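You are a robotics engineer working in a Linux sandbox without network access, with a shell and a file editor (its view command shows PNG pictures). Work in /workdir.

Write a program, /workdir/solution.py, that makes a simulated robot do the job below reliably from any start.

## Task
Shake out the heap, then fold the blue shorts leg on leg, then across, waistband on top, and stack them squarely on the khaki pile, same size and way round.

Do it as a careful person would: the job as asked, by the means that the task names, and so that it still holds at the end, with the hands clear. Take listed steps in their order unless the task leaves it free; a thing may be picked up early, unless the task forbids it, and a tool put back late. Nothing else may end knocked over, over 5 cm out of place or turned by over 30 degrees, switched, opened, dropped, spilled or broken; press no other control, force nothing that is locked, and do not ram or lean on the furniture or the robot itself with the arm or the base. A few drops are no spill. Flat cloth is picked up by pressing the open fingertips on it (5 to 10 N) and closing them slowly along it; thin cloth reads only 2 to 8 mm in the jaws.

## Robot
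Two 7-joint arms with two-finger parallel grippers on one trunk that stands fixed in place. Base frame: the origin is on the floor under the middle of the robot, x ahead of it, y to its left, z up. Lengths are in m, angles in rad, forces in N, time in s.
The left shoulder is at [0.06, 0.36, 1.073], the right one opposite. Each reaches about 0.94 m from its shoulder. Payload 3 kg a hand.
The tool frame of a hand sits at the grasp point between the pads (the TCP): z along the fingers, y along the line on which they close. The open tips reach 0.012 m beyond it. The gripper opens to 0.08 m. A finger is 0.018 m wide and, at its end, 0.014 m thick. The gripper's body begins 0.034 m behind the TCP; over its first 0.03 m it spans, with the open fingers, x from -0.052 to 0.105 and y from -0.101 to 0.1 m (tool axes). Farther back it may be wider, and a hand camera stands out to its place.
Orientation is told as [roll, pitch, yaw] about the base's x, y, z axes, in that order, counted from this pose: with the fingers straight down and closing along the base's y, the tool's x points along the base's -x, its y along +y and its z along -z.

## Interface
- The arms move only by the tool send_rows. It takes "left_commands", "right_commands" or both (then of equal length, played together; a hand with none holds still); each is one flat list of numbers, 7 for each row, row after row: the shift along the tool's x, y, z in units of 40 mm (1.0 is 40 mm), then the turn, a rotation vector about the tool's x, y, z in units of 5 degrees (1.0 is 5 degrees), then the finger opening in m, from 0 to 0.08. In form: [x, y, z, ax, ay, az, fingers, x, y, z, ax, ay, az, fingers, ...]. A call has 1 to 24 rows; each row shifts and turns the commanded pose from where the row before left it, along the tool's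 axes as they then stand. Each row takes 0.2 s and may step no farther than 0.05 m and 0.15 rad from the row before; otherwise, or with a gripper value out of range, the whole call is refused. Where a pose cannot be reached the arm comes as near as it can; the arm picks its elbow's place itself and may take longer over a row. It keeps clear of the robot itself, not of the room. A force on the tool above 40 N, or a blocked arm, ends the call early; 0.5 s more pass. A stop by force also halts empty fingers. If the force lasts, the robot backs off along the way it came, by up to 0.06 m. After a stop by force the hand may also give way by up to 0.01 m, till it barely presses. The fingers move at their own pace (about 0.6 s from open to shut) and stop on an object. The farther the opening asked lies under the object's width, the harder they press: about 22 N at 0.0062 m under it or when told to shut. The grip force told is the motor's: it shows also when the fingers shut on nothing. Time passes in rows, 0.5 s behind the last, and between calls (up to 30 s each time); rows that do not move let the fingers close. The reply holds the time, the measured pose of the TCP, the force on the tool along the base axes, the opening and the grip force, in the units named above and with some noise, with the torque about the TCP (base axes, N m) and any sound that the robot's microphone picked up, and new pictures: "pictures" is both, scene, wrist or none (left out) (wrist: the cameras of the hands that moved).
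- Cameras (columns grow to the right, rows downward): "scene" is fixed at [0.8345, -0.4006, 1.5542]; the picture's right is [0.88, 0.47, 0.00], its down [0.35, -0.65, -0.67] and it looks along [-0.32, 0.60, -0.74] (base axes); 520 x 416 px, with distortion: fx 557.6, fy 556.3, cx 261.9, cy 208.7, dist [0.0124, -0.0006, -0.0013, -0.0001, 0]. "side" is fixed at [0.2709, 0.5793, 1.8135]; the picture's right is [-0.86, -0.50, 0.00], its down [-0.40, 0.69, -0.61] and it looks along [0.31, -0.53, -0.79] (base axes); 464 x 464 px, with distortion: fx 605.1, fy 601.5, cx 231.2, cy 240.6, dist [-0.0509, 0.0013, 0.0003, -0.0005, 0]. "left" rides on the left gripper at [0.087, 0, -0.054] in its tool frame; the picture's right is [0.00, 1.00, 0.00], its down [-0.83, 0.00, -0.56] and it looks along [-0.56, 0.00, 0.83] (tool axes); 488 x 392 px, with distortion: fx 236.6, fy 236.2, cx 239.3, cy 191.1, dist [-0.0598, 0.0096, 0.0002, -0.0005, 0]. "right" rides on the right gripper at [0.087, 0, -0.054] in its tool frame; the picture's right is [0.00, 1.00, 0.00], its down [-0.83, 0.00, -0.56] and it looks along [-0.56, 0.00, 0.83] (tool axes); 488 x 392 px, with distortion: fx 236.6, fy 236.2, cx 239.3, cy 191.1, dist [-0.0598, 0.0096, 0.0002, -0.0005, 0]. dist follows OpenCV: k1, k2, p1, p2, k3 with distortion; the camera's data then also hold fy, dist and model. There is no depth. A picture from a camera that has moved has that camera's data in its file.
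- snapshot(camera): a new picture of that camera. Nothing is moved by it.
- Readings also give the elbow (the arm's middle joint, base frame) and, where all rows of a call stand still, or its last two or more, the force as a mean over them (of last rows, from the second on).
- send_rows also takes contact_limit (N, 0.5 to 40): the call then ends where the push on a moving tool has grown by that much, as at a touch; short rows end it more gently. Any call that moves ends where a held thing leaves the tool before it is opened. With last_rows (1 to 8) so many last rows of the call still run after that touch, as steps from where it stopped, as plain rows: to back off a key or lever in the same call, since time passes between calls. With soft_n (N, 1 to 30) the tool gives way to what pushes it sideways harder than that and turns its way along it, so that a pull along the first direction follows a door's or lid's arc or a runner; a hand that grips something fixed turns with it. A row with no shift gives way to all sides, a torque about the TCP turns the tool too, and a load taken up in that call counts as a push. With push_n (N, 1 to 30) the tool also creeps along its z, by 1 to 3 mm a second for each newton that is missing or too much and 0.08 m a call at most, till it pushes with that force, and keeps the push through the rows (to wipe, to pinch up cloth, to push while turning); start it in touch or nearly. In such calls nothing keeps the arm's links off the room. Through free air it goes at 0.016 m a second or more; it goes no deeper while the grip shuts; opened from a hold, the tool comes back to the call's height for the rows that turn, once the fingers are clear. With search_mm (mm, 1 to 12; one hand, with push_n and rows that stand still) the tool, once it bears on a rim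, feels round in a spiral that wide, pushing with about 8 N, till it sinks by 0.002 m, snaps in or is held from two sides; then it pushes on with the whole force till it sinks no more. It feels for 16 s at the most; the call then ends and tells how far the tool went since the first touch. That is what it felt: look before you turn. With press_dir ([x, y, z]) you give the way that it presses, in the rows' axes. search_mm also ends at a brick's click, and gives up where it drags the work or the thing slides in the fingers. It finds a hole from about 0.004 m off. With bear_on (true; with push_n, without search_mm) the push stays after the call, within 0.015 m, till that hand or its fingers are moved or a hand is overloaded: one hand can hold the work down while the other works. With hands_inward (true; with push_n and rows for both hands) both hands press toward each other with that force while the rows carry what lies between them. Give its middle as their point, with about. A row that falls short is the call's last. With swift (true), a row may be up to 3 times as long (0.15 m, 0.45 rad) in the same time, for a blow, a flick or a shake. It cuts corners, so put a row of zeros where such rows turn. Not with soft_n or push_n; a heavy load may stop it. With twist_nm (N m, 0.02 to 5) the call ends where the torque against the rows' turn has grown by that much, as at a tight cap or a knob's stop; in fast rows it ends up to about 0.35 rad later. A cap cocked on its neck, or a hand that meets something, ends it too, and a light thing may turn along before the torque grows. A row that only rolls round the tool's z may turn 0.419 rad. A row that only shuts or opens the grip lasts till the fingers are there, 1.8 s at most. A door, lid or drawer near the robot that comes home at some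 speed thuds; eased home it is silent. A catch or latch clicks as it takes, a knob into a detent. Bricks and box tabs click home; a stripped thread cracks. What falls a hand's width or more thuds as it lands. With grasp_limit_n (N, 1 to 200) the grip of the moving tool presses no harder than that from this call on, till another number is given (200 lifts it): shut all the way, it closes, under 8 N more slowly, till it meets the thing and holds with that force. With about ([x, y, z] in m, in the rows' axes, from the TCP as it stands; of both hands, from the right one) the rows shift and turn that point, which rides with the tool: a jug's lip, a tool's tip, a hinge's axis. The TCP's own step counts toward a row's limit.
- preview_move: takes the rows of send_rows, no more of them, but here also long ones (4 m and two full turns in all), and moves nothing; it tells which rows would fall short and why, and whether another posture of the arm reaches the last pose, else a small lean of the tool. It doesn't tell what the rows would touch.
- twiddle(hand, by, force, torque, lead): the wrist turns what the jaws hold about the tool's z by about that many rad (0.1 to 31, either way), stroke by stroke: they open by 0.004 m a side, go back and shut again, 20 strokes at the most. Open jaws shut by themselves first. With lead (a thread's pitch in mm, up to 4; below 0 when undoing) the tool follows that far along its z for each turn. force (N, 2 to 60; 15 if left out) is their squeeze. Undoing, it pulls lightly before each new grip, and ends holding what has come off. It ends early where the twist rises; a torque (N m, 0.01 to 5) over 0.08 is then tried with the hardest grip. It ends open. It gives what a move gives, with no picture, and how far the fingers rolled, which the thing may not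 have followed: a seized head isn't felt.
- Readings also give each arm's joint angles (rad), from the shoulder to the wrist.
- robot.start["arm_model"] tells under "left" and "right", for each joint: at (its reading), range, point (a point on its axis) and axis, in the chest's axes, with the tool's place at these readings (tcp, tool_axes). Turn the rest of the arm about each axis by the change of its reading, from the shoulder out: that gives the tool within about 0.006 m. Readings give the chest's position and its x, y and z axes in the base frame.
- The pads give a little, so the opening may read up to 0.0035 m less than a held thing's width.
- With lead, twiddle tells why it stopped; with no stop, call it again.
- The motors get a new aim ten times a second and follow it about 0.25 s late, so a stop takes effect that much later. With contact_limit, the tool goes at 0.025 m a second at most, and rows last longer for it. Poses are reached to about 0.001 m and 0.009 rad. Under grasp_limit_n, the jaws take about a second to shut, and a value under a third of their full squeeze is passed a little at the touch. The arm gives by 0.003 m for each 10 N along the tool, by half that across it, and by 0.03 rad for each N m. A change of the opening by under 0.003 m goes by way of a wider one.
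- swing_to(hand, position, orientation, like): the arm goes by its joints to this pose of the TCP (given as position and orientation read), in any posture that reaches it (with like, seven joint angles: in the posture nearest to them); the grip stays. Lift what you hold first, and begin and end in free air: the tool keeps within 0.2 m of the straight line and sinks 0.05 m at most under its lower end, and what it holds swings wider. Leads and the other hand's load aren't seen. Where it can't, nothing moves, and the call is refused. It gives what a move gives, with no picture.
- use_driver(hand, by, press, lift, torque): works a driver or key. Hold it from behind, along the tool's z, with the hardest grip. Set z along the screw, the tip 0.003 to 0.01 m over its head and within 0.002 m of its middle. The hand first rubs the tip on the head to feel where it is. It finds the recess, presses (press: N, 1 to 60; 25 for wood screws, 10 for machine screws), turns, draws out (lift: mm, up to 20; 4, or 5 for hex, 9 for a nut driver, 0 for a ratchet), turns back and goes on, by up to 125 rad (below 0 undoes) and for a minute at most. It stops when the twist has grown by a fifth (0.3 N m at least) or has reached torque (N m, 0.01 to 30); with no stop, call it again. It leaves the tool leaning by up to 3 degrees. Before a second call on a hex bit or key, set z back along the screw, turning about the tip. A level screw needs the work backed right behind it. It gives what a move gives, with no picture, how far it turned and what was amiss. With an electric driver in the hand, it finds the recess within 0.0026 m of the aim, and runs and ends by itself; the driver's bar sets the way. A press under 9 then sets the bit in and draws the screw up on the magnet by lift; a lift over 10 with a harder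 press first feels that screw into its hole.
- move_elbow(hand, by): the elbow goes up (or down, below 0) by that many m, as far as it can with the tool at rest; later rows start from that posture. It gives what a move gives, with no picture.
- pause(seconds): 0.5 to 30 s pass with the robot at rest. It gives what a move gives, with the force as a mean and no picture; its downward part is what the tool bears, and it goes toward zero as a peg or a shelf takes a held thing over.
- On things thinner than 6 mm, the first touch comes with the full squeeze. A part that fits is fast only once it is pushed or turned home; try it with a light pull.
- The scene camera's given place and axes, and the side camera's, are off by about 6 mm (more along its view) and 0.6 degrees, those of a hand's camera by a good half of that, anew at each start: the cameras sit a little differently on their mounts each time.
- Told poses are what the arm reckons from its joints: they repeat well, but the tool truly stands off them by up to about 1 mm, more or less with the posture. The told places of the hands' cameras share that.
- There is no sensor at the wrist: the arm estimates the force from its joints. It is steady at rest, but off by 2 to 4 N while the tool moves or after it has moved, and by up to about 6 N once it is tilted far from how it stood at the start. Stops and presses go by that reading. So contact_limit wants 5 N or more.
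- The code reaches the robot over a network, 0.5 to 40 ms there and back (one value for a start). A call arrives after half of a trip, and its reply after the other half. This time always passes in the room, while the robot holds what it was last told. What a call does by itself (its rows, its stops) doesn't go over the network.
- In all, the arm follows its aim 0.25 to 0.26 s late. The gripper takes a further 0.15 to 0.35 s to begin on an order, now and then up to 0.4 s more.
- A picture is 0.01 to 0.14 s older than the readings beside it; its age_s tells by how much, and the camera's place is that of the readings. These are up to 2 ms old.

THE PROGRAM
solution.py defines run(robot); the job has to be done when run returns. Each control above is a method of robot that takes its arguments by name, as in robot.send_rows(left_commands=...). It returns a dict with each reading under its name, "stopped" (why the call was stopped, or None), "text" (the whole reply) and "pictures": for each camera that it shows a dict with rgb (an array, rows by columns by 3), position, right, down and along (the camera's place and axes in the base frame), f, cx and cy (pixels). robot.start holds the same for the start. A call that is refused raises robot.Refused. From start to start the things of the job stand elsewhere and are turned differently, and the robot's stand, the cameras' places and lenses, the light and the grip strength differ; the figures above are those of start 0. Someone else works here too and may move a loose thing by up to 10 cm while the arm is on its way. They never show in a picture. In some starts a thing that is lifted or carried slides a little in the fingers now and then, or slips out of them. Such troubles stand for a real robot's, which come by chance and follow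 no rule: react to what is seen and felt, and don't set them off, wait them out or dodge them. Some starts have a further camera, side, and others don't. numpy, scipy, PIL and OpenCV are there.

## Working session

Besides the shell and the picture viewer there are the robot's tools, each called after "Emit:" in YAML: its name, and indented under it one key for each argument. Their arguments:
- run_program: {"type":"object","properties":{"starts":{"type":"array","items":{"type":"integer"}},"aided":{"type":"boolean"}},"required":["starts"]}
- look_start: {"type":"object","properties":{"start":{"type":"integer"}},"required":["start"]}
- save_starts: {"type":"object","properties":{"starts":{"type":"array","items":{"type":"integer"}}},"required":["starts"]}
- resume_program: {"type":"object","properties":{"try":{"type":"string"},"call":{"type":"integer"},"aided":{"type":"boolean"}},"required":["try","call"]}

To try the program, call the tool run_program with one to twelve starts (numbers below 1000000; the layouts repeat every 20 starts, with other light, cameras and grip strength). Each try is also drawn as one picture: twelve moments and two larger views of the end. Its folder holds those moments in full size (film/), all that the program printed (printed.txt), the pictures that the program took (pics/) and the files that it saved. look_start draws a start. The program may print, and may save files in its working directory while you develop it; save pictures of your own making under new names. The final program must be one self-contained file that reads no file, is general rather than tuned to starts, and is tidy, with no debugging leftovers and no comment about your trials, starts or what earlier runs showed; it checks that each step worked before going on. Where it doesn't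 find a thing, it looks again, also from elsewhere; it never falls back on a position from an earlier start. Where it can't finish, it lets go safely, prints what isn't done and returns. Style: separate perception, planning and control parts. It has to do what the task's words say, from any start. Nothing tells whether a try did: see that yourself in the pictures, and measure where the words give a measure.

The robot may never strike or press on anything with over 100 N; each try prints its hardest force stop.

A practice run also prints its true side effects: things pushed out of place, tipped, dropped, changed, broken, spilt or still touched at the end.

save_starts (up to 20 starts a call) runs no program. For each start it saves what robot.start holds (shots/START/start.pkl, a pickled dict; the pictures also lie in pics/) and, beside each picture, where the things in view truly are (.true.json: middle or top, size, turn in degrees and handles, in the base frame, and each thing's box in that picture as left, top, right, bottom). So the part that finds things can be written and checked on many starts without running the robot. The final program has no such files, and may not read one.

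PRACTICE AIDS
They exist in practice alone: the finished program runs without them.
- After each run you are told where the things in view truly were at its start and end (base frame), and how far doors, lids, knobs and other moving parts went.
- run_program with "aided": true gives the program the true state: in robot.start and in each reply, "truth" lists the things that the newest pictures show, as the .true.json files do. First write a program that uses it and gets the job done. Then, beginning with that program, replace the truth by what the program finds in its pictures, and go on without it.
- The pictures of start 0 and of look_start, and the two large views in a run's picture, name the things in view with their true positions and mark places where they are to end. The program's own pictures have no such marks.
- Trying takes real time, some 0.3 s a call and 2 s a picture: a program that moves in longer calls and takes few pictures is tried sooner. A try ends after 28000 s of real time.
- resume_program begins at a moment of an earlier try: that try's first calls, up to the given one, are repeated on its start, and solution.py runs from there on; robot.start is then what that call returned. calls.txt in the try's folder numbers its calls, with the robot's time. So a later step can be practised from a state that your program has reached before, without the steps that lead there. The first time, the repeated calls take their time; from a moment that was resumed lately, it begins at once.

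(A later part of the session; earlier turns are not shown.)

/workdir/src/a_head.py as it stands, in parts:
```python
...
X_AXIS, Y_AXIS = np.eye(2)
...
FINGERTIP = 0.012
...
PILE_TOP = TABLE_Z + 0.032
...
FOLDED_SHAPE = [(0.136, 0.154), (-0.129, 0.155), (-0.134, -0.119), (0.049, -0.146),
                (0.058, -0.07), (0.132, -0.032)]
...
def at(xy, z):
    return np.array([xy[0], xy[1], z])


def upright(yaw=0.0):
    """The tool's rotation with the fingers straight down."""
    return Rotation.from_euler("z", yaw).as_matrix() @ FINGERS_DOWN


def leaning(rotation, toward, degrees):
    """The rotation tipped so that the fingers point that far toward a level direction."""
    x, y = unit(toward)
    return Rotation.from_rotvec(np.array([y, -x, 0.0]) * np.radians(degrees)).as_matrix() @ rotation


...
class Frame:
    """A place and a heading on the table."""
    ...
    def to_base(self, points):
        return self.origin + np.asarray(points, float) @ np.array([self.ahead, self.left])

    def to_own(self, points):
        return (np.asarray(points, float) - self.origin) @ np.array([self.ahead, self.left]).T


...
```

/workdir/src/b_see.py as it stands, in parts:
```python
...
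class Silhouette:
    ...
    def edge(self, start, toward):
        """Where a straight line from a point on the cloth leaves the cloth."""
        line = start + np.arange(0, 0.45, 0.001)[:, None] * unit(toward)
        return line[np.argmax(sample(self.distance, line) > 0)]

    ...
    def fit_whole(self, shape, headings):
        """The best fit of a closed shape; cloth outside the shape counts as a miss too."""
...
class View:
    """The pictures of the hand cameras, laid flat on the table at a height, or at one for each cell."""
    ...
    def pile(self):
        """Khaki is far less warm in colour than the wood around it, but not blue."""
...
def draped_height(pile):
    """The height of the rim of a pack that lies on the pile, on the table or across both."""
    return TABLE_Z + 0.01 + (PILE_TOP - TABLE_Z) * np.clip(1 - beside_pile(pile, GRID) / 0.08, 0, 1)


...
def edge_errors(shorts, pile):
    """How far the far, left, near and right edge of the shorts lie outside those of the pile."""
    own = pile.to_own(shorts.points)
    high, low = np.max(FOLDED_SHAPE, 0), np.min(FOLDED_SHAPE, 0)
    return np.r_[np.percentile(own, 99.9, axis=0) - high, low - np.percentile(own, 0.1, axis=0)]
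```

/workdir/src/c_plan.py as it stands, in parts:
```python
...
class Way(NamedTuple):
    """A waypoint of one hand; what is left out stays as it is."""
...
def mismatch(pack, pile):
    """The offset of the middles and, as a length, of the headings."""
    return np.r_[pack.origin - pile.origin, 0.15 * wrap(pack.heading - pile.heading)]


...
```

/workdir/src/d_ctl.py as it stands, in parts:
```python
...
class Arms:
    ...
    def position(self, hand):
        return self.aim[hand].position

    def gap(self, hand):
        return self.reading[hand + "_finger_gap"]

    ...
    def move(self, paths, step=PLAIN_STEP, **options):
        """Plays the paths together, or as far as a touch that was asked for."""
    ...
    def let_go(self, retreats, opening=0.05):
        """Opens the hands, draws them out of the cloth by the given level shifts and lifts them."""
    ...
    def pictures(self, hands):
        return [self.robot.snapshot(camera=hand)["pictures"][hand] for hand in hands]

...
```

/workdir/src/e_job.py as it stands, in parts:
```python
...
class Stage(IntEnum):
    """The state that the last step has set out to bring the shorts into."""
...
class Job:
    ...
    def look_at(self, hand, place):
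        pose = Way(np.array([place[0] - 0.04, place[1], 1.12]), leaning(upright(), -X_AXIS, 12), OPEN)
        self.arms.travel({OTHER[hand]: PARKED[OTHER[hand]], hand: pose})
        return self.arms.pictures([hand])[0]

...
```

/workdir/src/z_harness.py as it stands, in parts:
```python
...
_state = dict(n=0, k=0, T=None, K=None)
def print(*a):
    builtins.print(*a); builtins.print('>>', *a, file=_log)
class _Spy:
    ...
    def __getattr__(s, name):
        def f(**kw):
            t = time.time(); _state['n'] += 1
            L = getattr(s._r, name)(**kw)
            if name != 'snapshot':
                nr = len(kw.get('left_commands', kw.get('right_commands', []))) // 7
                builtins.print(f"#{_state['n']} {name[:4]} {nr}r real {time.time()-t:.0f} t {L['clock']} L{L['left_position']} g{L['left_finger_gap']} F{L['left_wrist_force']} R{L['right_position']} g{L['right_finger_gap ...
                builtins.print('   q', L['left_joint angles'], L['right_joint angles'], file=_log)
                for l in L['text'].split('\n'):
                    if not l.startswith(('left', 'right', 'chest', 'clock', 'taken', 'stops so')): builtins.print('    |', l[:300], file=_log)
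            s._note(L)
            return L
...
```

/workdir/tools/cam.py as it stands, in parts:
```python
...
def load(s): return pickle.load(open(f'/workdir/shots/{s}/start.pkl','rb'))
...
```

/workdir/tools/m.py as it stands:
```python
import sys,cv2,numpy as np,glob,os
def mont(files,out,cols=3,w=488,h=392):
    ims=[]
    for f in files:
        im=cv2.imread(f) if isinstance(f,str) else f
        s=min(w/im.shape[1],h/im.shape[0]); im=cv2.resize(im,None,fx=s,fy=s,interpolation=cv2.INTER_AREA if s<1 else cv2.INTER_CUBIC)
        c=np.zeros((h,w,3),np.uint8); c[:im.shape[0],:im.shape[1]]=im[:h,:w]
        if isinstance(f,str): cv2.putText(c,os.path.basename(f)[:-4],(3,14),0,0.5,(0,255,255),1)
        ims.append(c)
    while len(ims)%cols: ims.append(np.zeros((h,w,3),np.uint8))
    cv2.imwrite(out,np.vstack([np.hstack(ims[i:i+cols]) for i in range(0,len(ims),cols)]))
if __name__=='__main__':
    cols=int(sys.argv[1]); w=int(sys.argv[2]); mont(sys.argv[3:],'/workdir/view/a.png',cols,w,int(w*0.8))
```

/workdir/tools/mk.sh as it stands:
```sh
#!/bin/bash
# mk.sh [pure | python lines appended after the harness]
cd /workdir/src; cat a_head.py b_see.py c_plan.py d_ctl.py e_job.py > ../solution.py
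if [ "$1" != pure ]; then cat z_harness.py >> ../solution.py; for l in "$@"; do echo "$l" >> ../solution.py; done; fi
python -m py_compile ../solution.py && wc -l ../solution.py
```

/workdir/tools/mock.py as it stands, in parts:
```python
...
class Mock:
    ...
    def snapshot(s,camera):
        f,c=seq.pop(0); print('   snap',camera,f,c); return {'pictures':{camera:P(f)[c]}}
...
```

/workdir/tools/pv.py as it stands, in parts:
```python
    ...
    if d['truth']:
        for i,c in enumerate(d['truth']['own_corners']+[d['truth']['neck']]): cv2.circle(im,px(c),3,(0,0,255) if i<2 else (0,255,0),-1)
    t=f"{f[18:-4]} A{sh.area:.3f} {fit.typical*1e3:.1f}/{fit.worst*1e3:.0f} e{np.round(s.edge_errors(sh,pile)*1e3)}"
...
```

View /workdir/view/a.png

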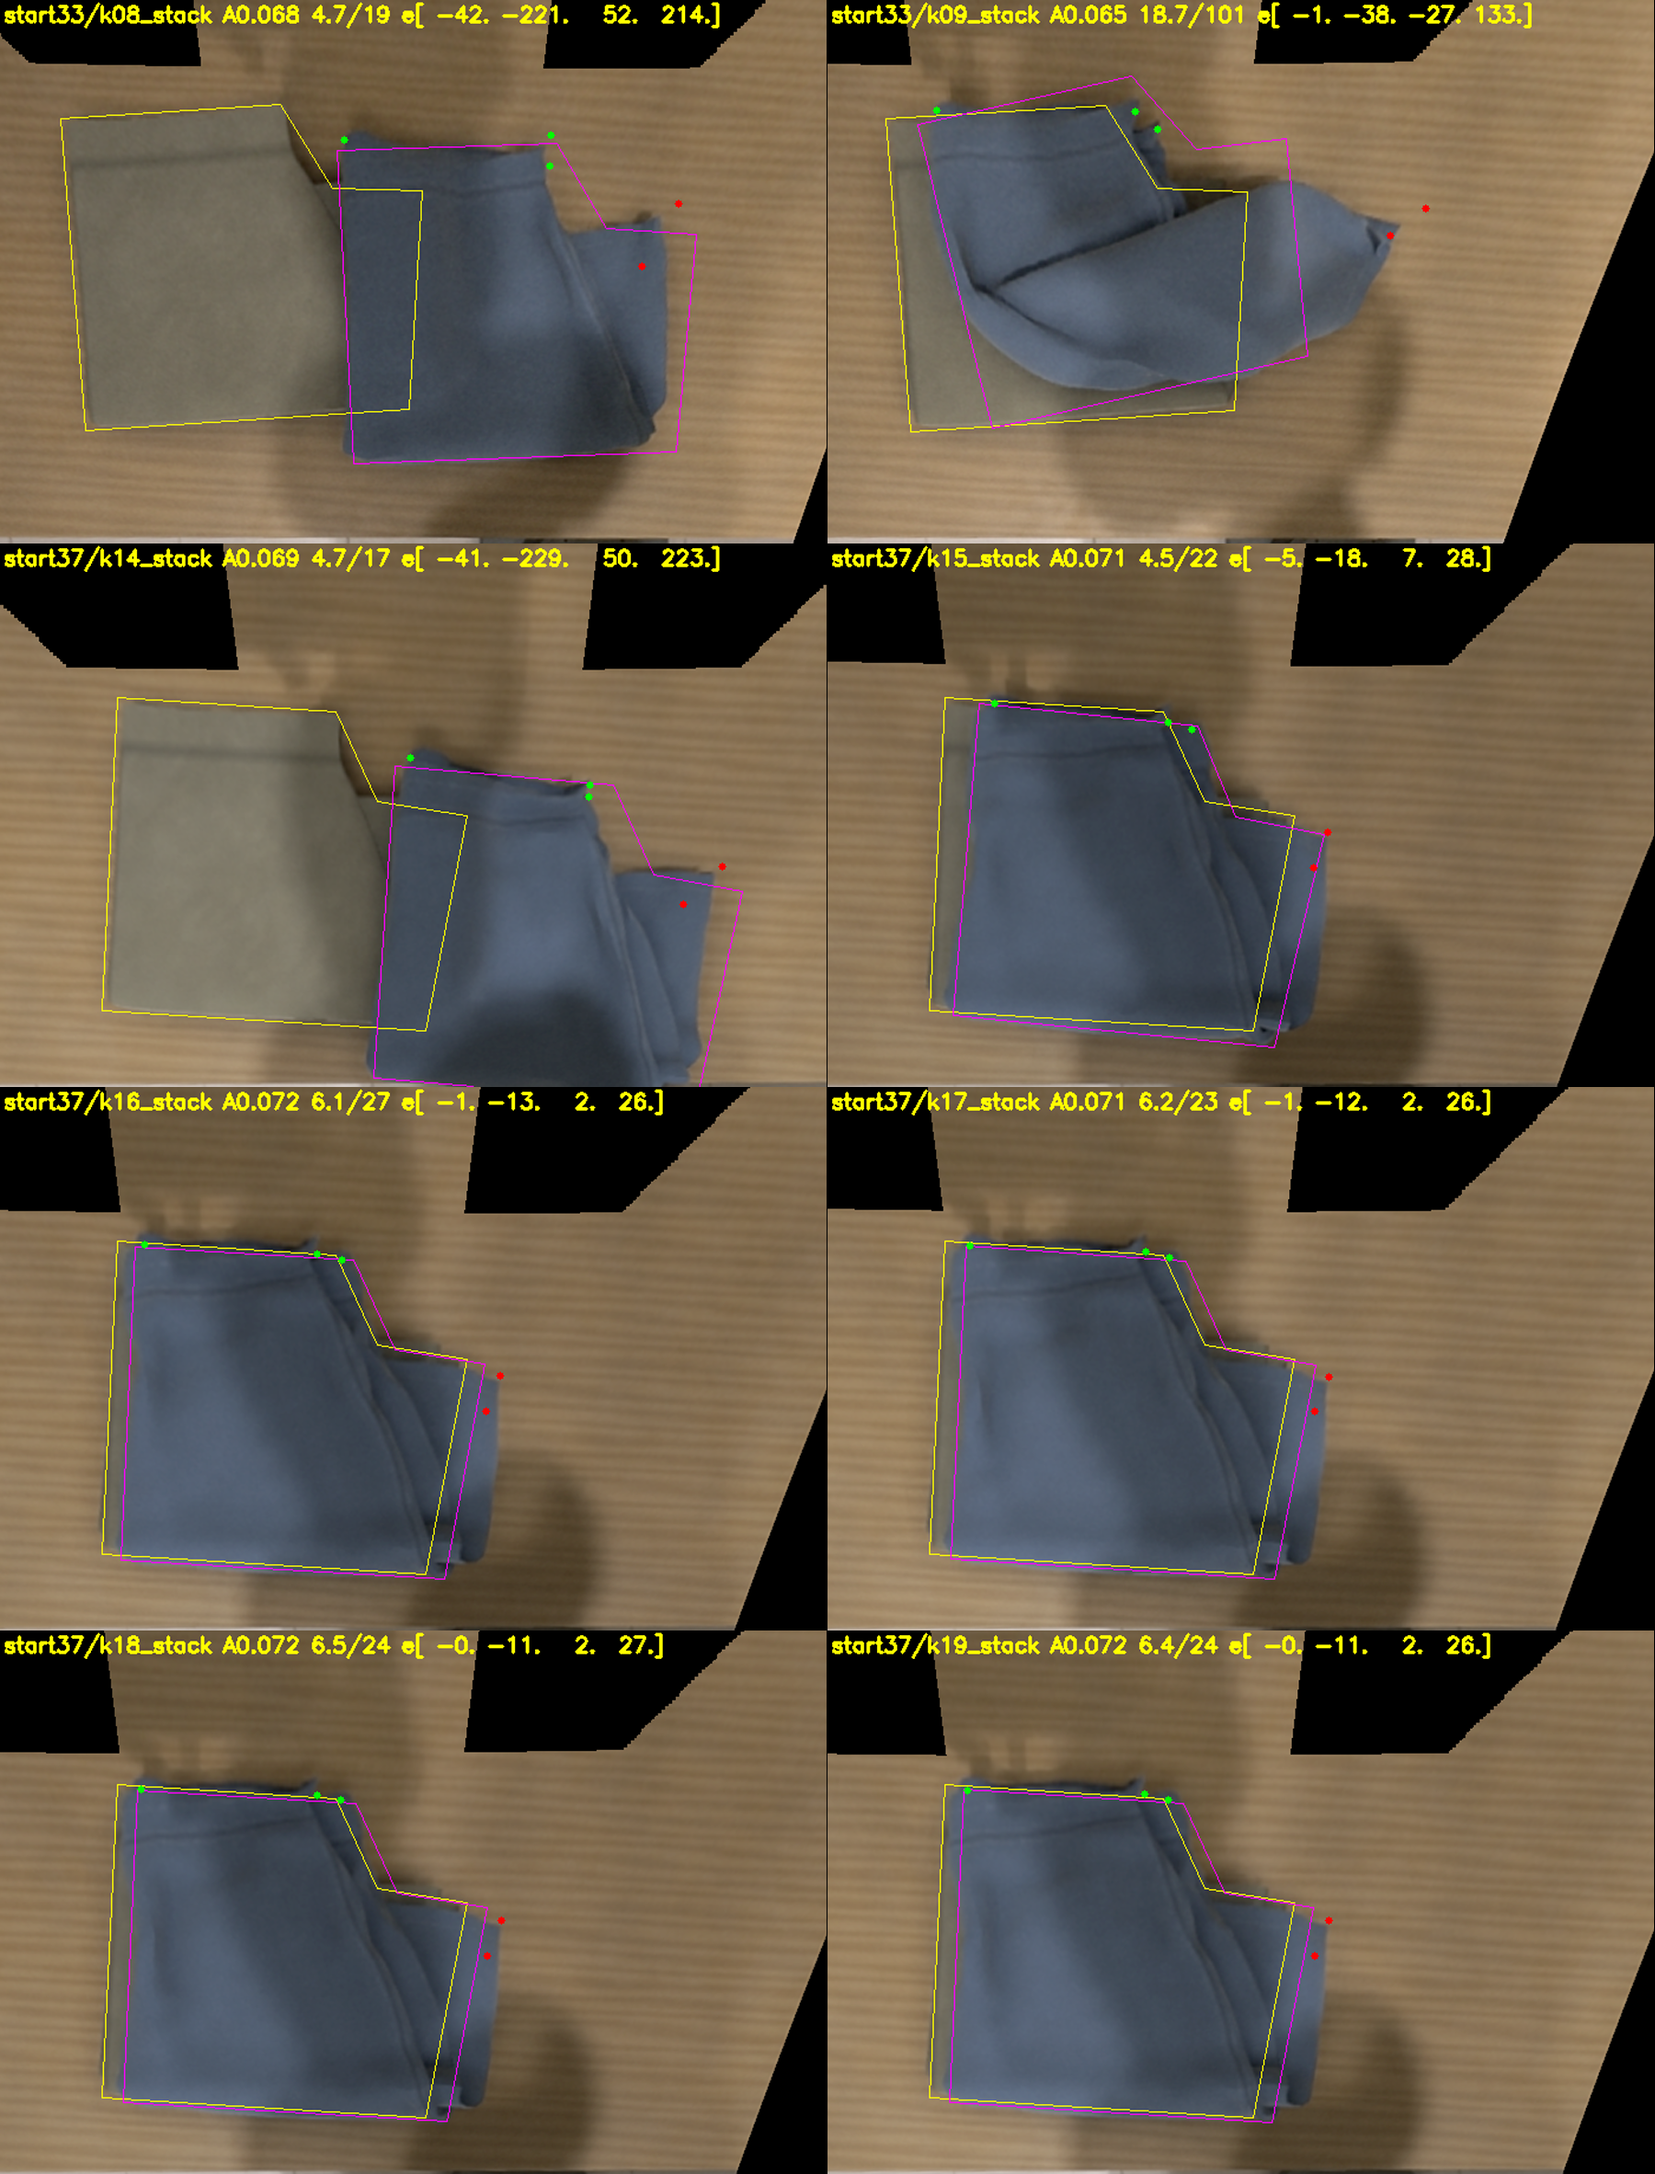

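```bash
cd /workdir; cat > dev/exp1.py <<'E'
def _look(job):
    _state['step'] = 'stack'
    picture = job.look_at("left", job.pile.origin - 0.05 * Y_AXIS)
    shorts = View([picture], draped_height(job.pile)).shorts
    fit = shorts.fit_whole(FOLDED_SHAPE, np.radians([-20, 0, 20]))
    print('look', np.round(edge_errors(shorts, job.pile) * 1000), np.round(mismatch(fit.frame, job.pile) * 1000), fit.typical, fit.worst)
    return shorts, fit.frame
def _hem(job):
    job.arms.robot.snapshot(camera='scene')
    return np.array(_state['T']['own_corners'])
def _scoop(job, shorts, pack, x=-0.015, tilt=15, w=0.075, depth=0.068, push=5):
    arms = job.arms
    inward = -pack.left
    rim = shorts.edge(pack.to_base([x, 0.095]), -inward)
    R = leaning(upright(pack.heading), inward, tilt)
    out = R[:, 1]
    def tcp(face, w):
        return at(rim + face * inward, PILE_TOP + 0.014 * np.sin(np.radians(tilt))) - w / 2 * out - FINGERTIP * R[:, 2]
    p = tcp(-0.008, w)
    arms.move({'left': [Way(p + [0, 0, h], R, w) for h in (0.07, 0.02, 0.006, 0.003)]}, 0.08)
    arms.move({'left': [Way(p - [0, 0, 0.006])]}, contact_limit=5)
    dz = arms.position('left') - p
    print('touch', dz)
    ways = [Way(), Way()]
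    for s in np.linspace(0, 1, 9)[1:]:
        ws = max(0.014, w * (1 - s))
        ways.append(Way(tcp(-0.008 + s * depth, ws) + dz, None, w * (1 - s)))
    arms.move({'left': ways}, push_n=push)
    print('scoop gap', arms.gap('left'), arms.reading['left_position'])
    arms.pictures(['left'])
def _exp(job):
    arms = job.arms
    job.pile = Frame(np.array([0.542, 0.586]), np.radians(4.9)); job.stage = Stage.PACK
    shorts, pack = _look(job)
    rim = shorts.edge(pack.to_base([-0.025, 0.095]), pack.left)
    spot = rim - 0.05 * pack.left
    R = upright(pack.heading - np.pi / 2)
    arms.move({'left': [Way(at(spot, z), R, 0.06) for z in (0.88, 0.83, 0.815, 0.81)]}, 0.08)
    arms.move({'left': [Way(at(spot, 0.795))]}, contact_limit=5)
    h0 = _hem(job)
    here = arms.position('left')
    arms.move({'left': [Way(), Way()] + [Way(here + at(pack.left * d, 0)) for d in (0.01, 0.02, 0.03, 0.04)]}, push_n=6)
    h1 = _hem(job)
    print('slide', (h1 - h0).round(3).tolist(), arms.reading['left_wrist_force'])
    if (h1 - h0)[0, 1] > 0.028:
        goal = job.pile.to_base(pack.to_own(spot))
        here = arms.position('left')
        arms.move({'left': [Way(at(goal, here[2]))]}, 0.02, push_n=6)
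        arms.move({'left': [Way(arms.position('left') + [0, 0, 0.05])]})
        _look(job)
        return None
    arms.move({'left': [Way(arms.position('left') + [0, 0, 0.05])]})
    shorts, pack = _look(job)
    _scoop(job, shorts, pack)
    here, rotation, _ = arms.aim['left']
    start = here + [0, 0, 0.01]
    goal = at(job.pile.to_base(pack.to_own(here[:2])), start[2])
    arms.move({'left': [Way(start), Way(goal)]}, 0.03)
    _hem(job)
    arms.let_go({'left': 0.02 * pack.left}, 0.06)
    _look(job)
def _RESUME(job):
    job.assess = lambda: _exp(job)
E
tools/mk.sh "$(cat dev/exp1.py)"
```

```text
1207 ../solution.py
```

Emit:
resume_program:
  try: "018_start33"
  call: 67
  aided: true

```text
start 33: the program ran to its end; ended at 192 s after 20 calls; force stops 0; side effects: none; picture: runs/019_start33/film.png
truly, at the start (base frame, m): blue work shorts middle [0.557, 0.116, 0.781], its own corners (two of the hem, then the upper outer ends) [[0.603, 0.096, 0.752], [0.589, 0.225, 0.751], [0.473, 0.235, 0.755], [0.457, 0.079, 0.752]], the middle of its top edge [0.53, 0.192, 0.751], 19% lying open; folded khaki shorts middle [0.546, 0.587, 0.774], turned -85.0 degrees; folded khaki shorts middle [0.539, 0.588, 0.758], turned -87.0 degrees
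truly, at the end (base frame, m): blue work shorts middle [0.531, 0.531, 0.795], its own corners (two of the hem, then the upper outer ends) [[0.538, 0.3, 0.752], [0.532, 0.327, 0.78], [0.645, 0.511, 0.812], [0.627, 0.492, 0.801]], the middle of its top edge [0.68, 0.67, 0.784], 27% lying open; folded khaki shorts middle [0.549, 0.598, 0.774], turned -88.0 degrees; folded khaki shorts middle [0.539, 0.59, 0.758], turned -88.0 degrees
look [ -48. -225.   56.  216.] [ -36. -232.   -3.] 0.0043948945 0.016360435602046402
slide [[0.0, 0.0, 0.0], [0.0, 0.0, 0.0], [-0.006, 0.012, 0.01], [0.009, 0.003, -0.001]] [0.4, -3.4, 0.6]
look [ -48. -218.   55.  216.] [ -36. -226.   -1.] 0.0037940824 0.014971995
touch [-1.82223401e-04  4.58746918e-04 -2.02907382e-05]
scoop gap 0.0074 [0.4828, 0.4531, 0.8007]
look [  4. -46. -22. 121.] [ 22. -47.  14.] 0.020102642 0.08902110235394742
Done: the shorts lie folded on the khaki pile.
```

```bash
cd /workdir; grep -v '^   q' runs/019_start33/log.txt | cut -c1-230; ls runs/019_start33 runs/019_start33/pics; python - <<'E'
import pickle,glob,cv2,numpy as np
ims=[]
for f in sorted(glob.glob('/workdir/runs/019_start33/k*.pkl')):
    ims.append(cv2.resize(pickle.load(open(f,'rb'))['pics']['left']['rgb'][...,::-1],None,fx=1.7,fy=1.7))
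cv2.imwrite('/workdir/view/a.png',np.vstack([np.hstack(ims[:2]),np.hstack(ims[2:4])]))
E
```

```text
   T [[0.588, 0.226, 0.762], [0.535, 0.257, 0.751], [0.646, 0.334, 0.774], [0.62, 0.335, 0.772]] neck [0.642, 0.509, 0.794] open 0.29 top 0.806
#1 send 7r real 1 t 169.6 L[0.5021, 0.5359, 1.1211] g0.08 F[0.7, -1.1, 0.4] R[0.4179, -0.2492, 1.1025] g0.08 F[-0.9, -1.8, 0.9]
KEEP 1 stack after call 2
>> look [ -48. -225.   56.  216.] [ -36. -232.   -3.] 0.0043948945 0.016360435602046402
#3 send 9r real 5 t 172.1 L[0.4748, 0.4538, 0.8104] g0.06 F[-0.7, -3.3, 0.7] R[0.4184, -0.2493, 1.1022] g0.08 F[-0.3, 0.0, -2.0]
   T [[0.588, 0.226, 0.762], [0.535, 0.257, 0.751], [0.646, 0.334, 0.774], [0.62, 0.335, 0.772]] neck [0.642, 0.509, 0.794] open 0.29 top 0.806
#4 send 1r real 8 t 173.3 L[0.4756, 0.4541, 0.8049] g0.0598 F[-3.3, -1.9, 1.8] R[0.4182, -0.2494, 1.1022] g0.08 F[1.2, -1.0, 1.7]
    | stopped in row 1 (left hand): the force on the tool changed by as much as was asked; the commanded pose now lies on the row's line, as far along as the tool got
   T [[0.588, 0.226, 0.762], [0.535, 0.257, 0.751], [0.646, 0.334, 0.774], [0.621, 0.335, 0.772]] neck [0.642, 0.509, 0.794] open 0.29 top 0.806
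#6 send 6r real 13 t 175.0 L[0.4724, 0.4934, 0.8007] g0.06 F[0.4, -3.4, 0.6] R[0.4184, -0.2494, 1.1021] g0.08 F[0.9, -0.8, 0.4]
   T [[0.588, 0.226, 0.762], [0.535, 0.257, 0.751], [0.64, 0.346, 0.784], [0.63, 0.338, 0.771]] neck [0.642, 0.512, 0.79] open 0.3 top 0.805
>> slide [[0.0, 0.0, 0.0], [0.0, 0.0, 0.0], [-0.006, 0.012, 0.01], [0.009, 0.003, -0.001]] [0.4, -3.4, 0.6]
#8 send 2r real 6 t 176.0 L[0.4718, 0.4938, 0.8497] g0.06 F[-1.7, -1.8, -1.0] R[0.4184, -0.2489, 1.1022] g0.08 F[-0.6, 0.5, 0.4]
   T [[0.588, 0.226, 0.762], [0.535, 0.257, 0.751], [0.641, 0.343, 0.782], [0.63, 0.337, 0.77]] neck [0.642, 0.512, 0.792] open 0.3 top 0.806
#9 send 7r real 3 t 177.9 L[0.5013, 0.5352, 1.1209] g0.08 F[0.3, -1.4, -0.5] R[0.4184, -0.249, 1.1021] g0.08 F[0.9, -1.8, 0.3]
KEEP 2 stack after call 10
>> look [ -48. -218.   55.  216.] [ -36. -226.   -1.] 0.0037940824 0.014971995
#11 send 7r real 1 t 179.9 L[0.4799, 0.4915, 0.811] g0.075 F[-2.6, 0.2, -0.5] R[0.4182, -0.2491, 1.1022] g0.08 F[-1.0, 0.9, -0.2]
#12 send 1r real 5 t 180.9 L[0.48, 0.4912, 0.8069] g0.075 F[-2.1, 0.1, -1.6] R[0.4181, -0.2492, 1.1022] g0.08 F[-1.0, -0.7, 1.0]
    | stopped in row 1 (left hand): the force on the tool changed by as much as was asked; the commanded pose now lies on the row's line, as far along as the tool got
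   T [[0.588, 0.226, 0.762], [0.535, 0.257, 0.751], [0.641, 0.343, 0.782], [0.63, 0.337, 0.77]] neck [0.642, 0.512, 0.791] open 0.3 top 0.806
>> touch [-1.82223401e-04  4.58746918e-04 -2.02907382e-05]
#13 send 10r real 21 t 184.0 L[0.4828, 0.4531, 0.8007] g0.0074 F[-0.2, 0.8, 3.6] R[0.4181, -0.2492, 1.1022] g0.08 F[-1.5, -0.2, -1.5]
   T [[0.588, 0.225, 0.762], [0.535, 0.257, 0.751], [0.641, 0.343, 0.783], [0.631, 0.336, 0.77]] neck [0.629, 0.51, 0.792] open 0.27 top 0.817
>> scoop gap 0.0074 [0.4828, 0.4531, 0.8007]
KEEP 3 stack after call 14
#15 send 9r real 17 t 186.3 L[0.5186, 0.6784, 0.8091] g0.0072 F[-1.3, -2.8, -1.5] R[0.4182, -0.2492, 1.1022] g0.08 F[0.0, 1.8, 0.4]
   T [[0.538, 0.302, 0.753], [0.53, 0.329, 0.78], [0.644, 0.512, 0.813], [0.627, 0.493, 0.802]] neck [0.68, 0.67, 0.784] open 0.26 top 0.833
#17 send 5r real 8 t 188.4 L[0.5165, 0.6986, 0.9168] g0.08 F[0.4, -1.3, -0.9] R[0.4183, -0.2489, 1.1022] g0.08 F[0.5, -1.5, -0.4]
   T [[0.538, 0.3, 0.752], [0.532, 0.327, 0.78], [0.645, 0.511, 0.812], [0.627, 0.492, 0.801]] neck [0.68, 0.67, 0.784] open 0.27 top 0.834
#18 send 5r real 1 t 190.0 L[0.501, 0.5376, 1.1194] g0.08 F[0.2, -2.0, -1.7] R[0.4183, -0.2485, 1.1022] g0.08 F[-0.3, -1.2, 1.4]
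KEEP 4 stack after call 19
>> look [  4. -46. -22. 121.] [ 22. -47.  14.] 0.020102642 0.08902110235394742
#20 send 3r real 1 t 191.9 L[0.4206, 0.5202, 1.1] g0.08 F[-0.9, -0.7, 0.5] R[0.4182, -0.2491, 1.1021] g0.08 F[-0.2, -0.1, -0.5]
>> Done: the shorts lie folded on the khaki pile.
runs/019_start33:
calls.txt
film
film.png
k01_stack.pkl
k02_stack.pkl
k03_stack.pkl
k04_stack.pkl
log.txt
pics
printed.txt
solution.py

runs/019_start33/pics:
092_left.json
092_left.png
095_scene.json
095_scene.png
097_scene.json
097_scene.png
100_left.json
100_left.png
104_left.json
104_left.png
107_scene.json
107_scene.png
110_left.json
110_left.png
```

View /workdir/view/a.png

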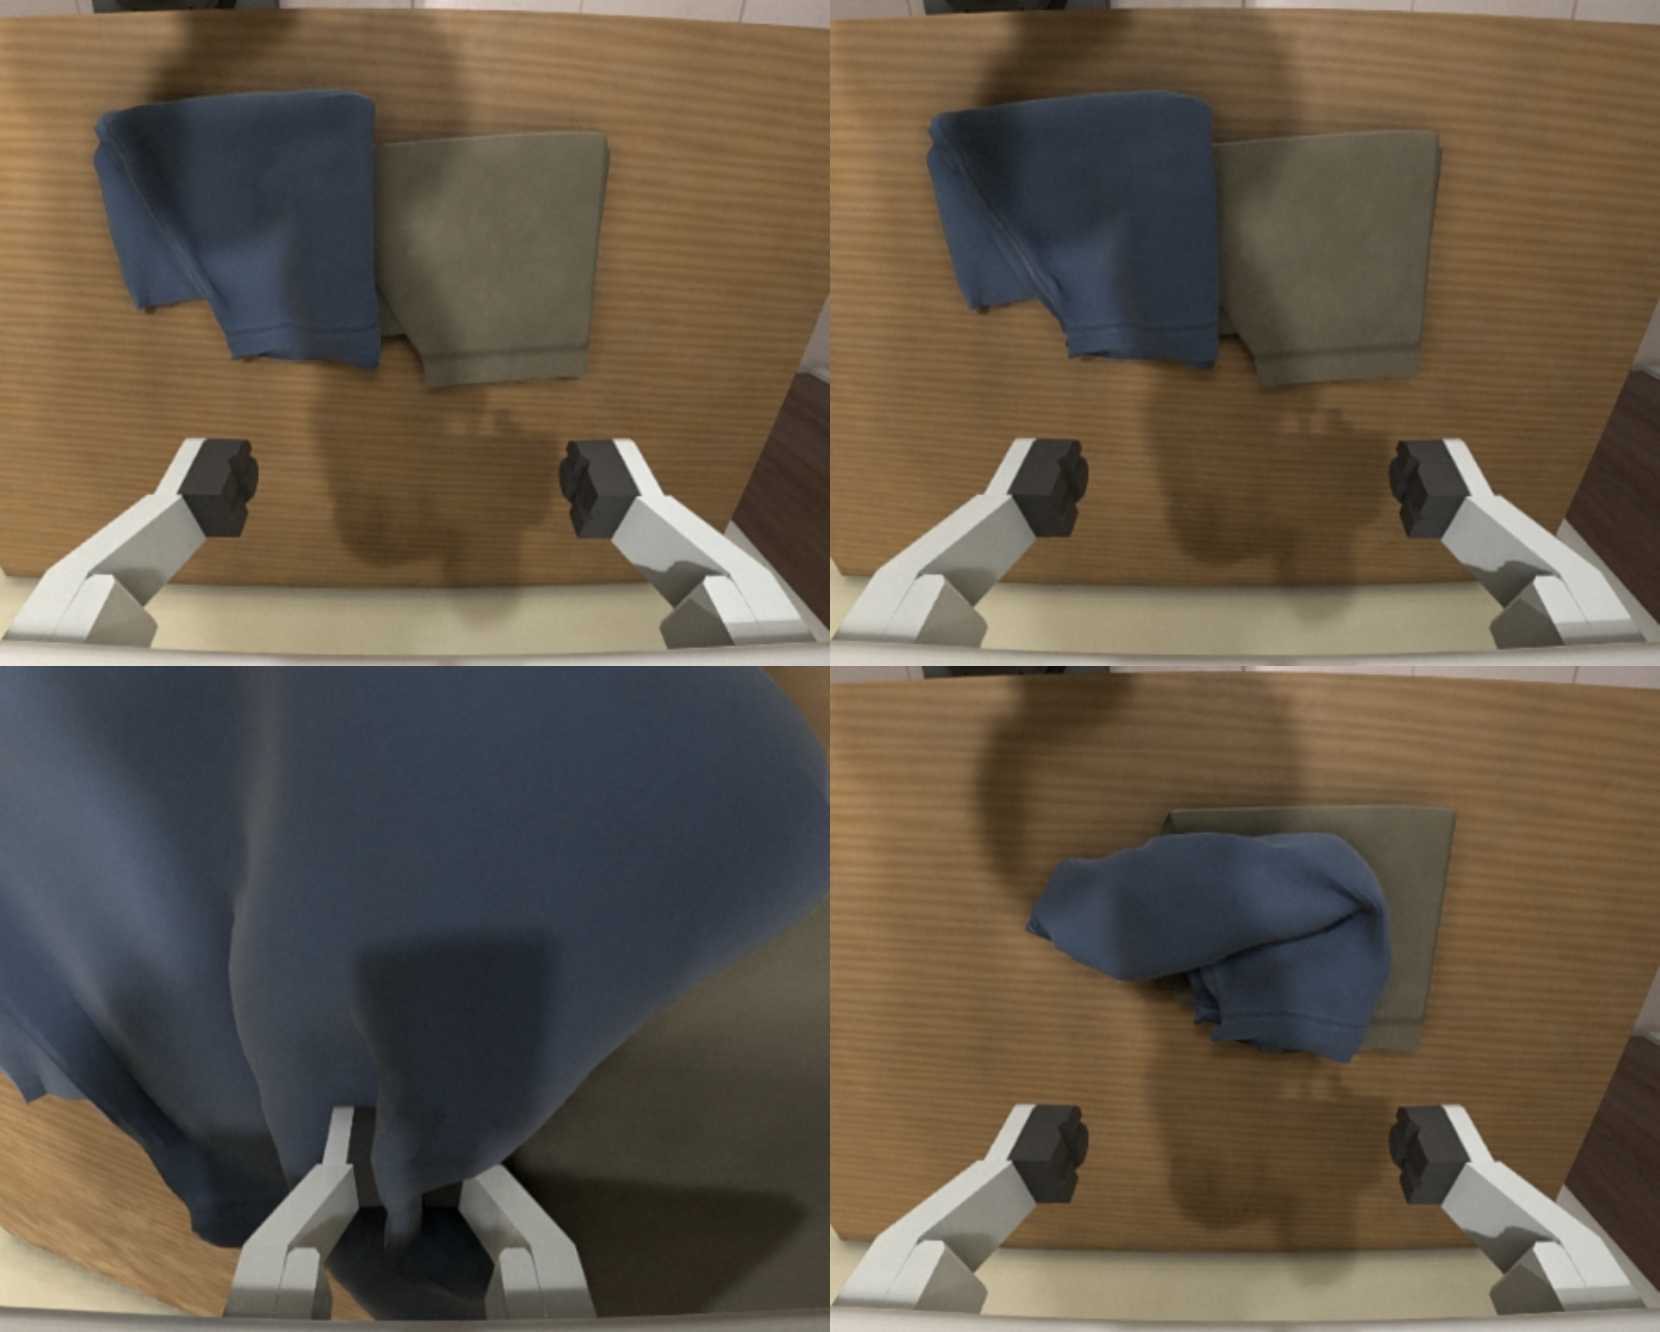

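```bash
cd /workdir; for s in 34 36 41 38; do echo "== $s"; grep -v '^   q\|^   T' runs/018_start$s/log.txt | grep -B3 -A2 -i 'above 40\|40 N\|force on the tool \(rose\|was\|went\)' | cut -c1-330 | head -30; done; cat tools/kv.py | head -40
```

```text
== 34
STEP spread_by_hems after call 27 t 56.2
#28 send 11r real 8 t 59.3 L[0.7792, 0.4456, 0.766] g0.0596 F[-0.3, -0.1, -0.6] R[0.4246, -0.0454, 0.7674] g0.06 F[-0.8, 0.3, 1.8]
#29 send 8r real 19 t 61.7 L[0.7796, 0.4456, 0.7627] g0.0322 F[0.6, 0.2, 0.5] R[0.425, -0.0453, 0.7652] g0.0208 F[-1.6, 1.3, 2.3]
    | stopped in row 5 (left hand): the force on the tool passed its limit at 40 N (the readings are from after the stop); the commanded pose is now the measured one
>> Setback: stopped in row 5 (left hand): the force on the tool passed its limit at 40 N (the readings are from after the stop); the commanded pose is now the measured one.
#30 send 5r real 14 t 63.6 L[0.7803, 0.4451, 0.8692] g0.0798 F[-1.5, 3.1, -0.7] R[0.4243, -0.0455, 0.8722] g0.0798 F[-0.1, 1.1, -0.7]
STEP assess after call 30 t 63.6
--
STEP spread_by_hems after call 33 t 66.0
#34 send 11r real 6 t 69.2 L[0.7817, 0.4448, 0.7688] g0.0598 F[0.1, 1.1, -0.8] R[0.4239, -0.0458, 0.7692] g0.0598 F[-0.1, 1.3, 0.6]
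#35 send 8r real 25 t 72.0 L[0.7818, 0.4459, 0.7624] g0.0102 F[-0.9, 1.0, 1.2] R[0.4245, -0.0445, 0.7654] g0.01 F[-1.1, 0.9, 4.1]
    | stopped in row 7 (left hand): the force on the tool passed its limit at 40 N (the readings are from after the stop); the commanded pose is now the measured one
>> Setback: stopped in row 7 (left hand): the force on the tool passed its limit at 40 N (the readings are from after the stop); the commanded pose is now the measured one.
#36 send 5r real 12 t 74.4 L[0.782, 0.4453, 0.8705] g0.08 F[-0.2, 2.9, -1.1] R[0.4244, -0.0437, 0.8723] g0.08 F[-1.2, 0.8, -1.1]
STEP assess after call 36 t 74.4
== 36
STEP spread_by_hems after call 27 t 66.9
#28 send 11r real 14 t 70.8 L[0.3965, 0.3413, 0.7682] g0.0599 F[1.0, 0.7, 1.8] R[0.7687, -0.1226, 0.767] g0.0599 F[0.7, 0.4, 0.7]
#29 send 8r real 24 t 73.2 L[0.3967, 0.3413, 0.7653] g0.0196 F[0.4, -0.3, 2.7] R[0.7687, -0.1219, 0.7616] g0.0199 F[0.6, 0.3, 0.7]
    | stopped in row 6 (right hand): the force on the tool passed its limit at 40 N (the readings are from after the stop); the commanded pose is now the measured one
>> Setback: stopped in row 6 (right hand): the force on the tool passed its limit at 40 N (the readings are from after the stop); the commanded pose is now the measured one.
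#30 send 5r real 16 t 75.6 L[0.3962, 0.3417, 0.8724] g0.0798 F[-0.8, -0.1, 2.0] R[0.7682, -0.1226, 0.8697] g0.0798 F[1.2, 1.6, -0.3]
STEP assess after call 30 t 75.6
--
STEP spread_by_hems after call 33 t 78.0
#34 send 11r real 5 t 81.1 L[0.3923, 0.3448, 0.7695] g0.0596 F[1.4, -0.1, 2.1] R[0.7692, -0.1249, 0.7689] g0.0599 F[-0.2, 0.6, -0.9]
#35 send 8r real 18 t 83.7 L[0.3926, 0.3446, 0.7654] g0.0199 F[-0.3, -1.2, 2.9] R[0.7683, -0.1253, 0.7615] g0.0199 F[1.3, 1.6, 1.0]
    | stopped in row 6 (right hand): the force on the tool passed its limit at 40 N (the readings are from after the stop); the commanded pose is now the measured one
>> Setback: stopped in row 6 (right hand): the force on the tool passed its limit at 40 N (the readings are from after the stop); the commanded pose is now the measured one.
#36 send 5r real 12 t 86.3 L[0.3948, 0.3444, 0.8728] g0.0801 F[-0.6, -0.6, 0.0] R[0.7697, -0.1256, 0.8688] g0.0801 F[0.2, 1.9, 1.3]
STEP assess after call 36 t 86.3
== 41
#43 send 1r real 17 t 105.0 L[0.4002, 0.3571, 0.7659] g0.0599 F[-0.1, -0.2, 2.7] R[0.7935, -0.1218, 0.7669] g0.0598 F[0.6, -0.2, -0.5]
    | stopped in row 1 (left hand): the force on the tool changed by as much as was asked; the commanded pose now lies on the row's line, as far along as the tool got
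#44 send 8r real 39 t 109.6 L[0.4002, 0.3574, 0.7658] g0.0106 F[0.9, 0.0, 1.8] R[0.7936, -0.1218, 0.7623] g0.0101 F[-0.2, 0.0, 0.4]
    | stopped in row 7 (right hand): the force on the tool passed its limit at 40 N (the readings are from after the stop); the commanded pose is now the measured one
>> Setback: stopped in row 7 (right hand): the force on the tool passed its limit at 40 N (the readings are from after the stop); the commanded pose is now the measured one.
#45 send 5r real 17 t 112.6 L[0.4, 0.3571, 0.8731] g0.0797 F[0.2, -0.6, -0.3] R[0.7944, -0.1216, 0.87] g0.0799 F[-0.1, 0.3, 0.6]
STEP assess after call 45 t 112.6
--
#49 send 11r real 12 t 120.0 L[0.4025, 0.3604, 0.8001] g0.0598 F[0.4, 0.4, 0.5] R[0.7981, -0.1221, 0.7693] g0.0599 F[-1.5, 1.1, -0.8]
#50 send 1r real 10 t 121.9 L[0.4024, 0.3601, 0.7655] g0.0598 F[0.7, 1.4, 2.6] R[0.798, -0.1218, 0.7694] g0.0599 F[0.6, -0.1, -0.1]
#51 send 8r real 36 t 125.6 L[0.4022, 0.3599, 0.7651] g0.0076 F[1.9, 0.3, 2.6] R[0.798, -0.1214, 0.7626] g0.0103 F[-3.4, 2.1, 0.2]
    | stopped in row 7 (right hand): the force on the tool passed its limit at 40 N (the readings are from after the stop); the commanded pose is now the measured one
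>> Setback: stopped in row 7 (right hand): the force on the tool passed its limit at 40 N (the readings are from after the stop); the commanded pose is now the measured one.
#52 send 5r real 18 t 128.5 L[0.4026, 0.3599, 0.8722] g0.0799 F[-0.1, 0.2, -1.0] R[0.7984, -0.1216, 0.8702] g0.0799 F[-0.7, 1.2, -0.6]
STEP assess after call 52 t 128.5
== 38
KEEP 13 shakeout after call 107
#108 send 8r real 23 t 299.7 L[0.5007, 0.3971, 1.1281] g0.0042 F[-1.8, -1.0, -1.7] R[0.409, 0.0472, 0.7666] g0.0598 F[1.2, 1.1, -0.4]
#109 send 8r real 14 t 301.8 L[0.5006, 0.3971, 1.1281] g0.0042 F[-1.7, -0.6, -2.2] R[0.4095, 0.0468, 0.7622] g0.0203 F[0.8, -1.1, 2.6]
    | stopped in row 6 (right hand): the force on the tool passed its limit at 40 N (the readings are from after the stop); the commanded pose is now the measured one
>> Setback: stopped in row 6 (right hand): the force on the tool passed its limit at 40 N (the readings are from after the stop); the commanded pose is now the measured one.
#110 send 5r real 23 t 305.1 L[0.5007, 0.3971, 1.1281] g0.0042 F[-1.1, -1.1, -2.1] R[0.4086, 0.0477, 0.8711] g0.0801 F[2.2, 0.8, -1.2]
STEP shake_out after call 110 t 305.1
import sys,glob,pickle,os
os.chdir('/tmp')
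sys.path[:0]=['/workdir/tools','/workdir/dev']
from cam import *
from m import mont
from b2 import hand_free
def mosaic(pics,z=0.754,x0=0.2,x1=0.95,y0=-0.27,y1=0.63,res=0.002):
    xs=np.arange(x1,x0,-res); ys=np.arange(y1,y0,-res); X,Y=np.meshgrid(xs,ys,indexing='ij'); P=np.stack([X,Y,np.full_like(X,z)],-1)
    best=np.full(X.shape,1e9); out=np.zeros(X.shape+(3,),np.uint8)
    for p in pics:
        uv=proj(p,P).astype(np.float32); seen=cv2.remap(hand_free(p),uv[...,0],uv[...,1],cv2.INTER_NEAREST)>0
        seen&=((P-p['position'])@p['along'])>0.01
        d=np.where(seen,np.linalg.norm(P-p['position'],axis=-1),1e9); im=cv2.remap(p['rgb'],uv[...,0],uv[...,1],cv2.INTER_CUBIC)
        k=d<best; out[k]=im[k]; best=np.minimum(best,d)
    out=(255*(out/255.)**0.75).astype(np.uint8)
    return out,(lambda q:(int(round((y1-q[1])/res)),int(round((x1-q[0])/res))))
def show(f,cams=None,**kw):
    d=pickle.load(open(f,'rb')); tag=f.split('_')[-1][:-4]
    if cams is None: cams=['left','right']
    im,px=mosaic([d['pics'][c] for c in cams if c in d['pics']],**kw); im=im[...,::-1].copy()
    if d['truth']:
        for i,c in enumerate(d['truth']['own_corners']):
            if c[2]<0.85: cv2.circle(im,px(c),3,(0,0,255) if i<2 else (0,255,0),-1); cv2.putText(im,str(i),px(c),0,0.5,(255,255,255))
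    cv2.putText(im,f.split('/')[-2][4:]+' '+f.split('/')[-1][:-4],(3,14),0,0.5,(0,255,255)); return im
if __name__=='__main__':
    cols=int(sys.argv[1]); w=int(sys.argv[2]); fs=[f for a in sys.argv[3:] for f in sorted(glob.glob('/workdir/runs/'+a))]
    mont([show(f) for f in fs],'/workdir/view/a.png',cols,w,int(w*0.834))
```

```bash
cd /workdir; python tools/kv.py 4 480 '018_start36/k*assess[FH]*.pkl' '018_start41/k*assess[FH]*.pkl'; for s in 36 41; do grep 'STEP\|KEEP\|>>' runs/018_start$s/log.txt | tr '\n' ';' | cut -c1-1800; echo; done
```

```text
STEP assess after call 0 t 0.0;KEEP 1 assessHEAP after call 3;STEP pick_up after call 3 t 1.6;STEP shake_out after call 7 t 12.9;KEEP 2 shakeout after call 11;KEEP 3 shakeout after call 18;STEP assess after call 24 t 64.3;KEEP 4 assessLAID after call 27;STEP spread_by_hems after call 27 t 66.9;>> Setback: stopped in row 6 (right hand): the force on the tool passed its limit at 40 N (the readings are from after the stop); the commanded pose is now the measured one.;STEP assess after call 30 t 75.6;KEEP 5 assessLAID after call 33;STEP spread_by_hems after call 33 t 78.0;>> Setback: stopped in row 6 (right hand): the force on the tool passed its limit at 40 N (the readings are from after the stop); the commanded pose is now the measured one.;STEP assess after call 36 t 86.3;KEEP 6 assessLAID after call 39;STEP spread_by_hems after call 39 t 89.4;STEP assess after call 45 t 122.8;KEEP 7 assessLAID after call 48;STEP spread_by_waistband after call 48 t 126.1;STEP assess after call 56 t 154.6;KEEP 8 assessFLAT after call 61;STEP spread_by_waistband after call 61 t 161.8;STEP assess after call 69 t 194.3;KEEP 9 assessFLAT after call 72;STEP pick_up after call 72 t 196.9;STEP shake_out after call 76 t 206.1;KEEP 10 shakeout after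 call 80;KEEP 11 shakeout after call 87;STEP assess after call 93 t 254.8;KEEP 12 assessLAID after call 96;STEP spread_by_waistband after call 96 t 257.5;STEP assess after call 104 t 295.5;KEEP 13 assessFLAT after call 107;STEP spread_by_waistband after call 107 t 297.9;STEP assess after call 115 t 319.9;KEEP 14 assessFLAT after call 120;STEP spread_by_waistband after call 120 t 327.5;STEP assess after call 128 t 359.3;KEEP 15 assessFLAT after call 131;STEP fold_legs after call 131 t 361.9;STEP assess after call 136 t 378.3;KEEP 16 assessHALF after call

STEP assess after call 0 t 0.0;KEEP 1 assessHEAP after call 3;STEP pick_up after call 3 t 1.9;STEP shake_out after call 7 t 10.1;KEEP 2 shakeout after call 11;KEEP 3 shakeout after call 18;KEEP 4 shakeout after call 25;STEP assess after call 31 t 78.4;KEEP 5 assessLAID after call 34;STEP spread_by_hems after call 34 t 81.1;>> Setback: the left hand holds no cloth.;STEP assess after call 38 t 96.8;KEEP 6 assessLAID after call 41;STEP spread_by_hems after call 41 t 99.3;>> Setback: stopped in row 7 (right hand): the force on the tool passed its limit at 40 N (the readings are from after the stop); the commanded pose is now the measured one.;STEP assess after call 45 t 112.6;KEEP 7 assessLAID after call 48;STEP spread_by_hems after call 48 t 115.7;>> Setback: stopped in row 7 (right hand): the force on the tool passed its limit at 40 N (the readings are from after the stop); the commanded pose is now the measured one.;STEP assess after call 52 t 128.5;KEEP 8 assessLAID after call 55;STEP spread_by_hems after call 55 t 131.6;STEP assess after call 62 t 162.3;KEEP 9 assessLAID after call 67;STEP spread_by_waistband after call 67 t 170.4;STEP assess after call 75 t 200.9;KEEP 10 assessFLAT after call 78;STEP fold_legs after call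 78 t 203.2;STEP assess after call 83 t 217.3;KEEP 11 assessHALF after call 88;STEP pick_up after call 88 t 226.5;STEP shake_out after call 92 t 237.5;KEEP 12 shakeout after call 96;KEEP 13 shakeout after call 103;KEEP 14 shakeout after call 110;KEEP 15 shakeout after call 117;STEP assess after call 123 t 319.5;KEEP 16 assessLAID after call 128;STEP spread_by_hems after call 128 t 329.0;>> Giving up: dev stop.;>> Not done: the shorts do not lie neatly folded on the khaki pile.;
```

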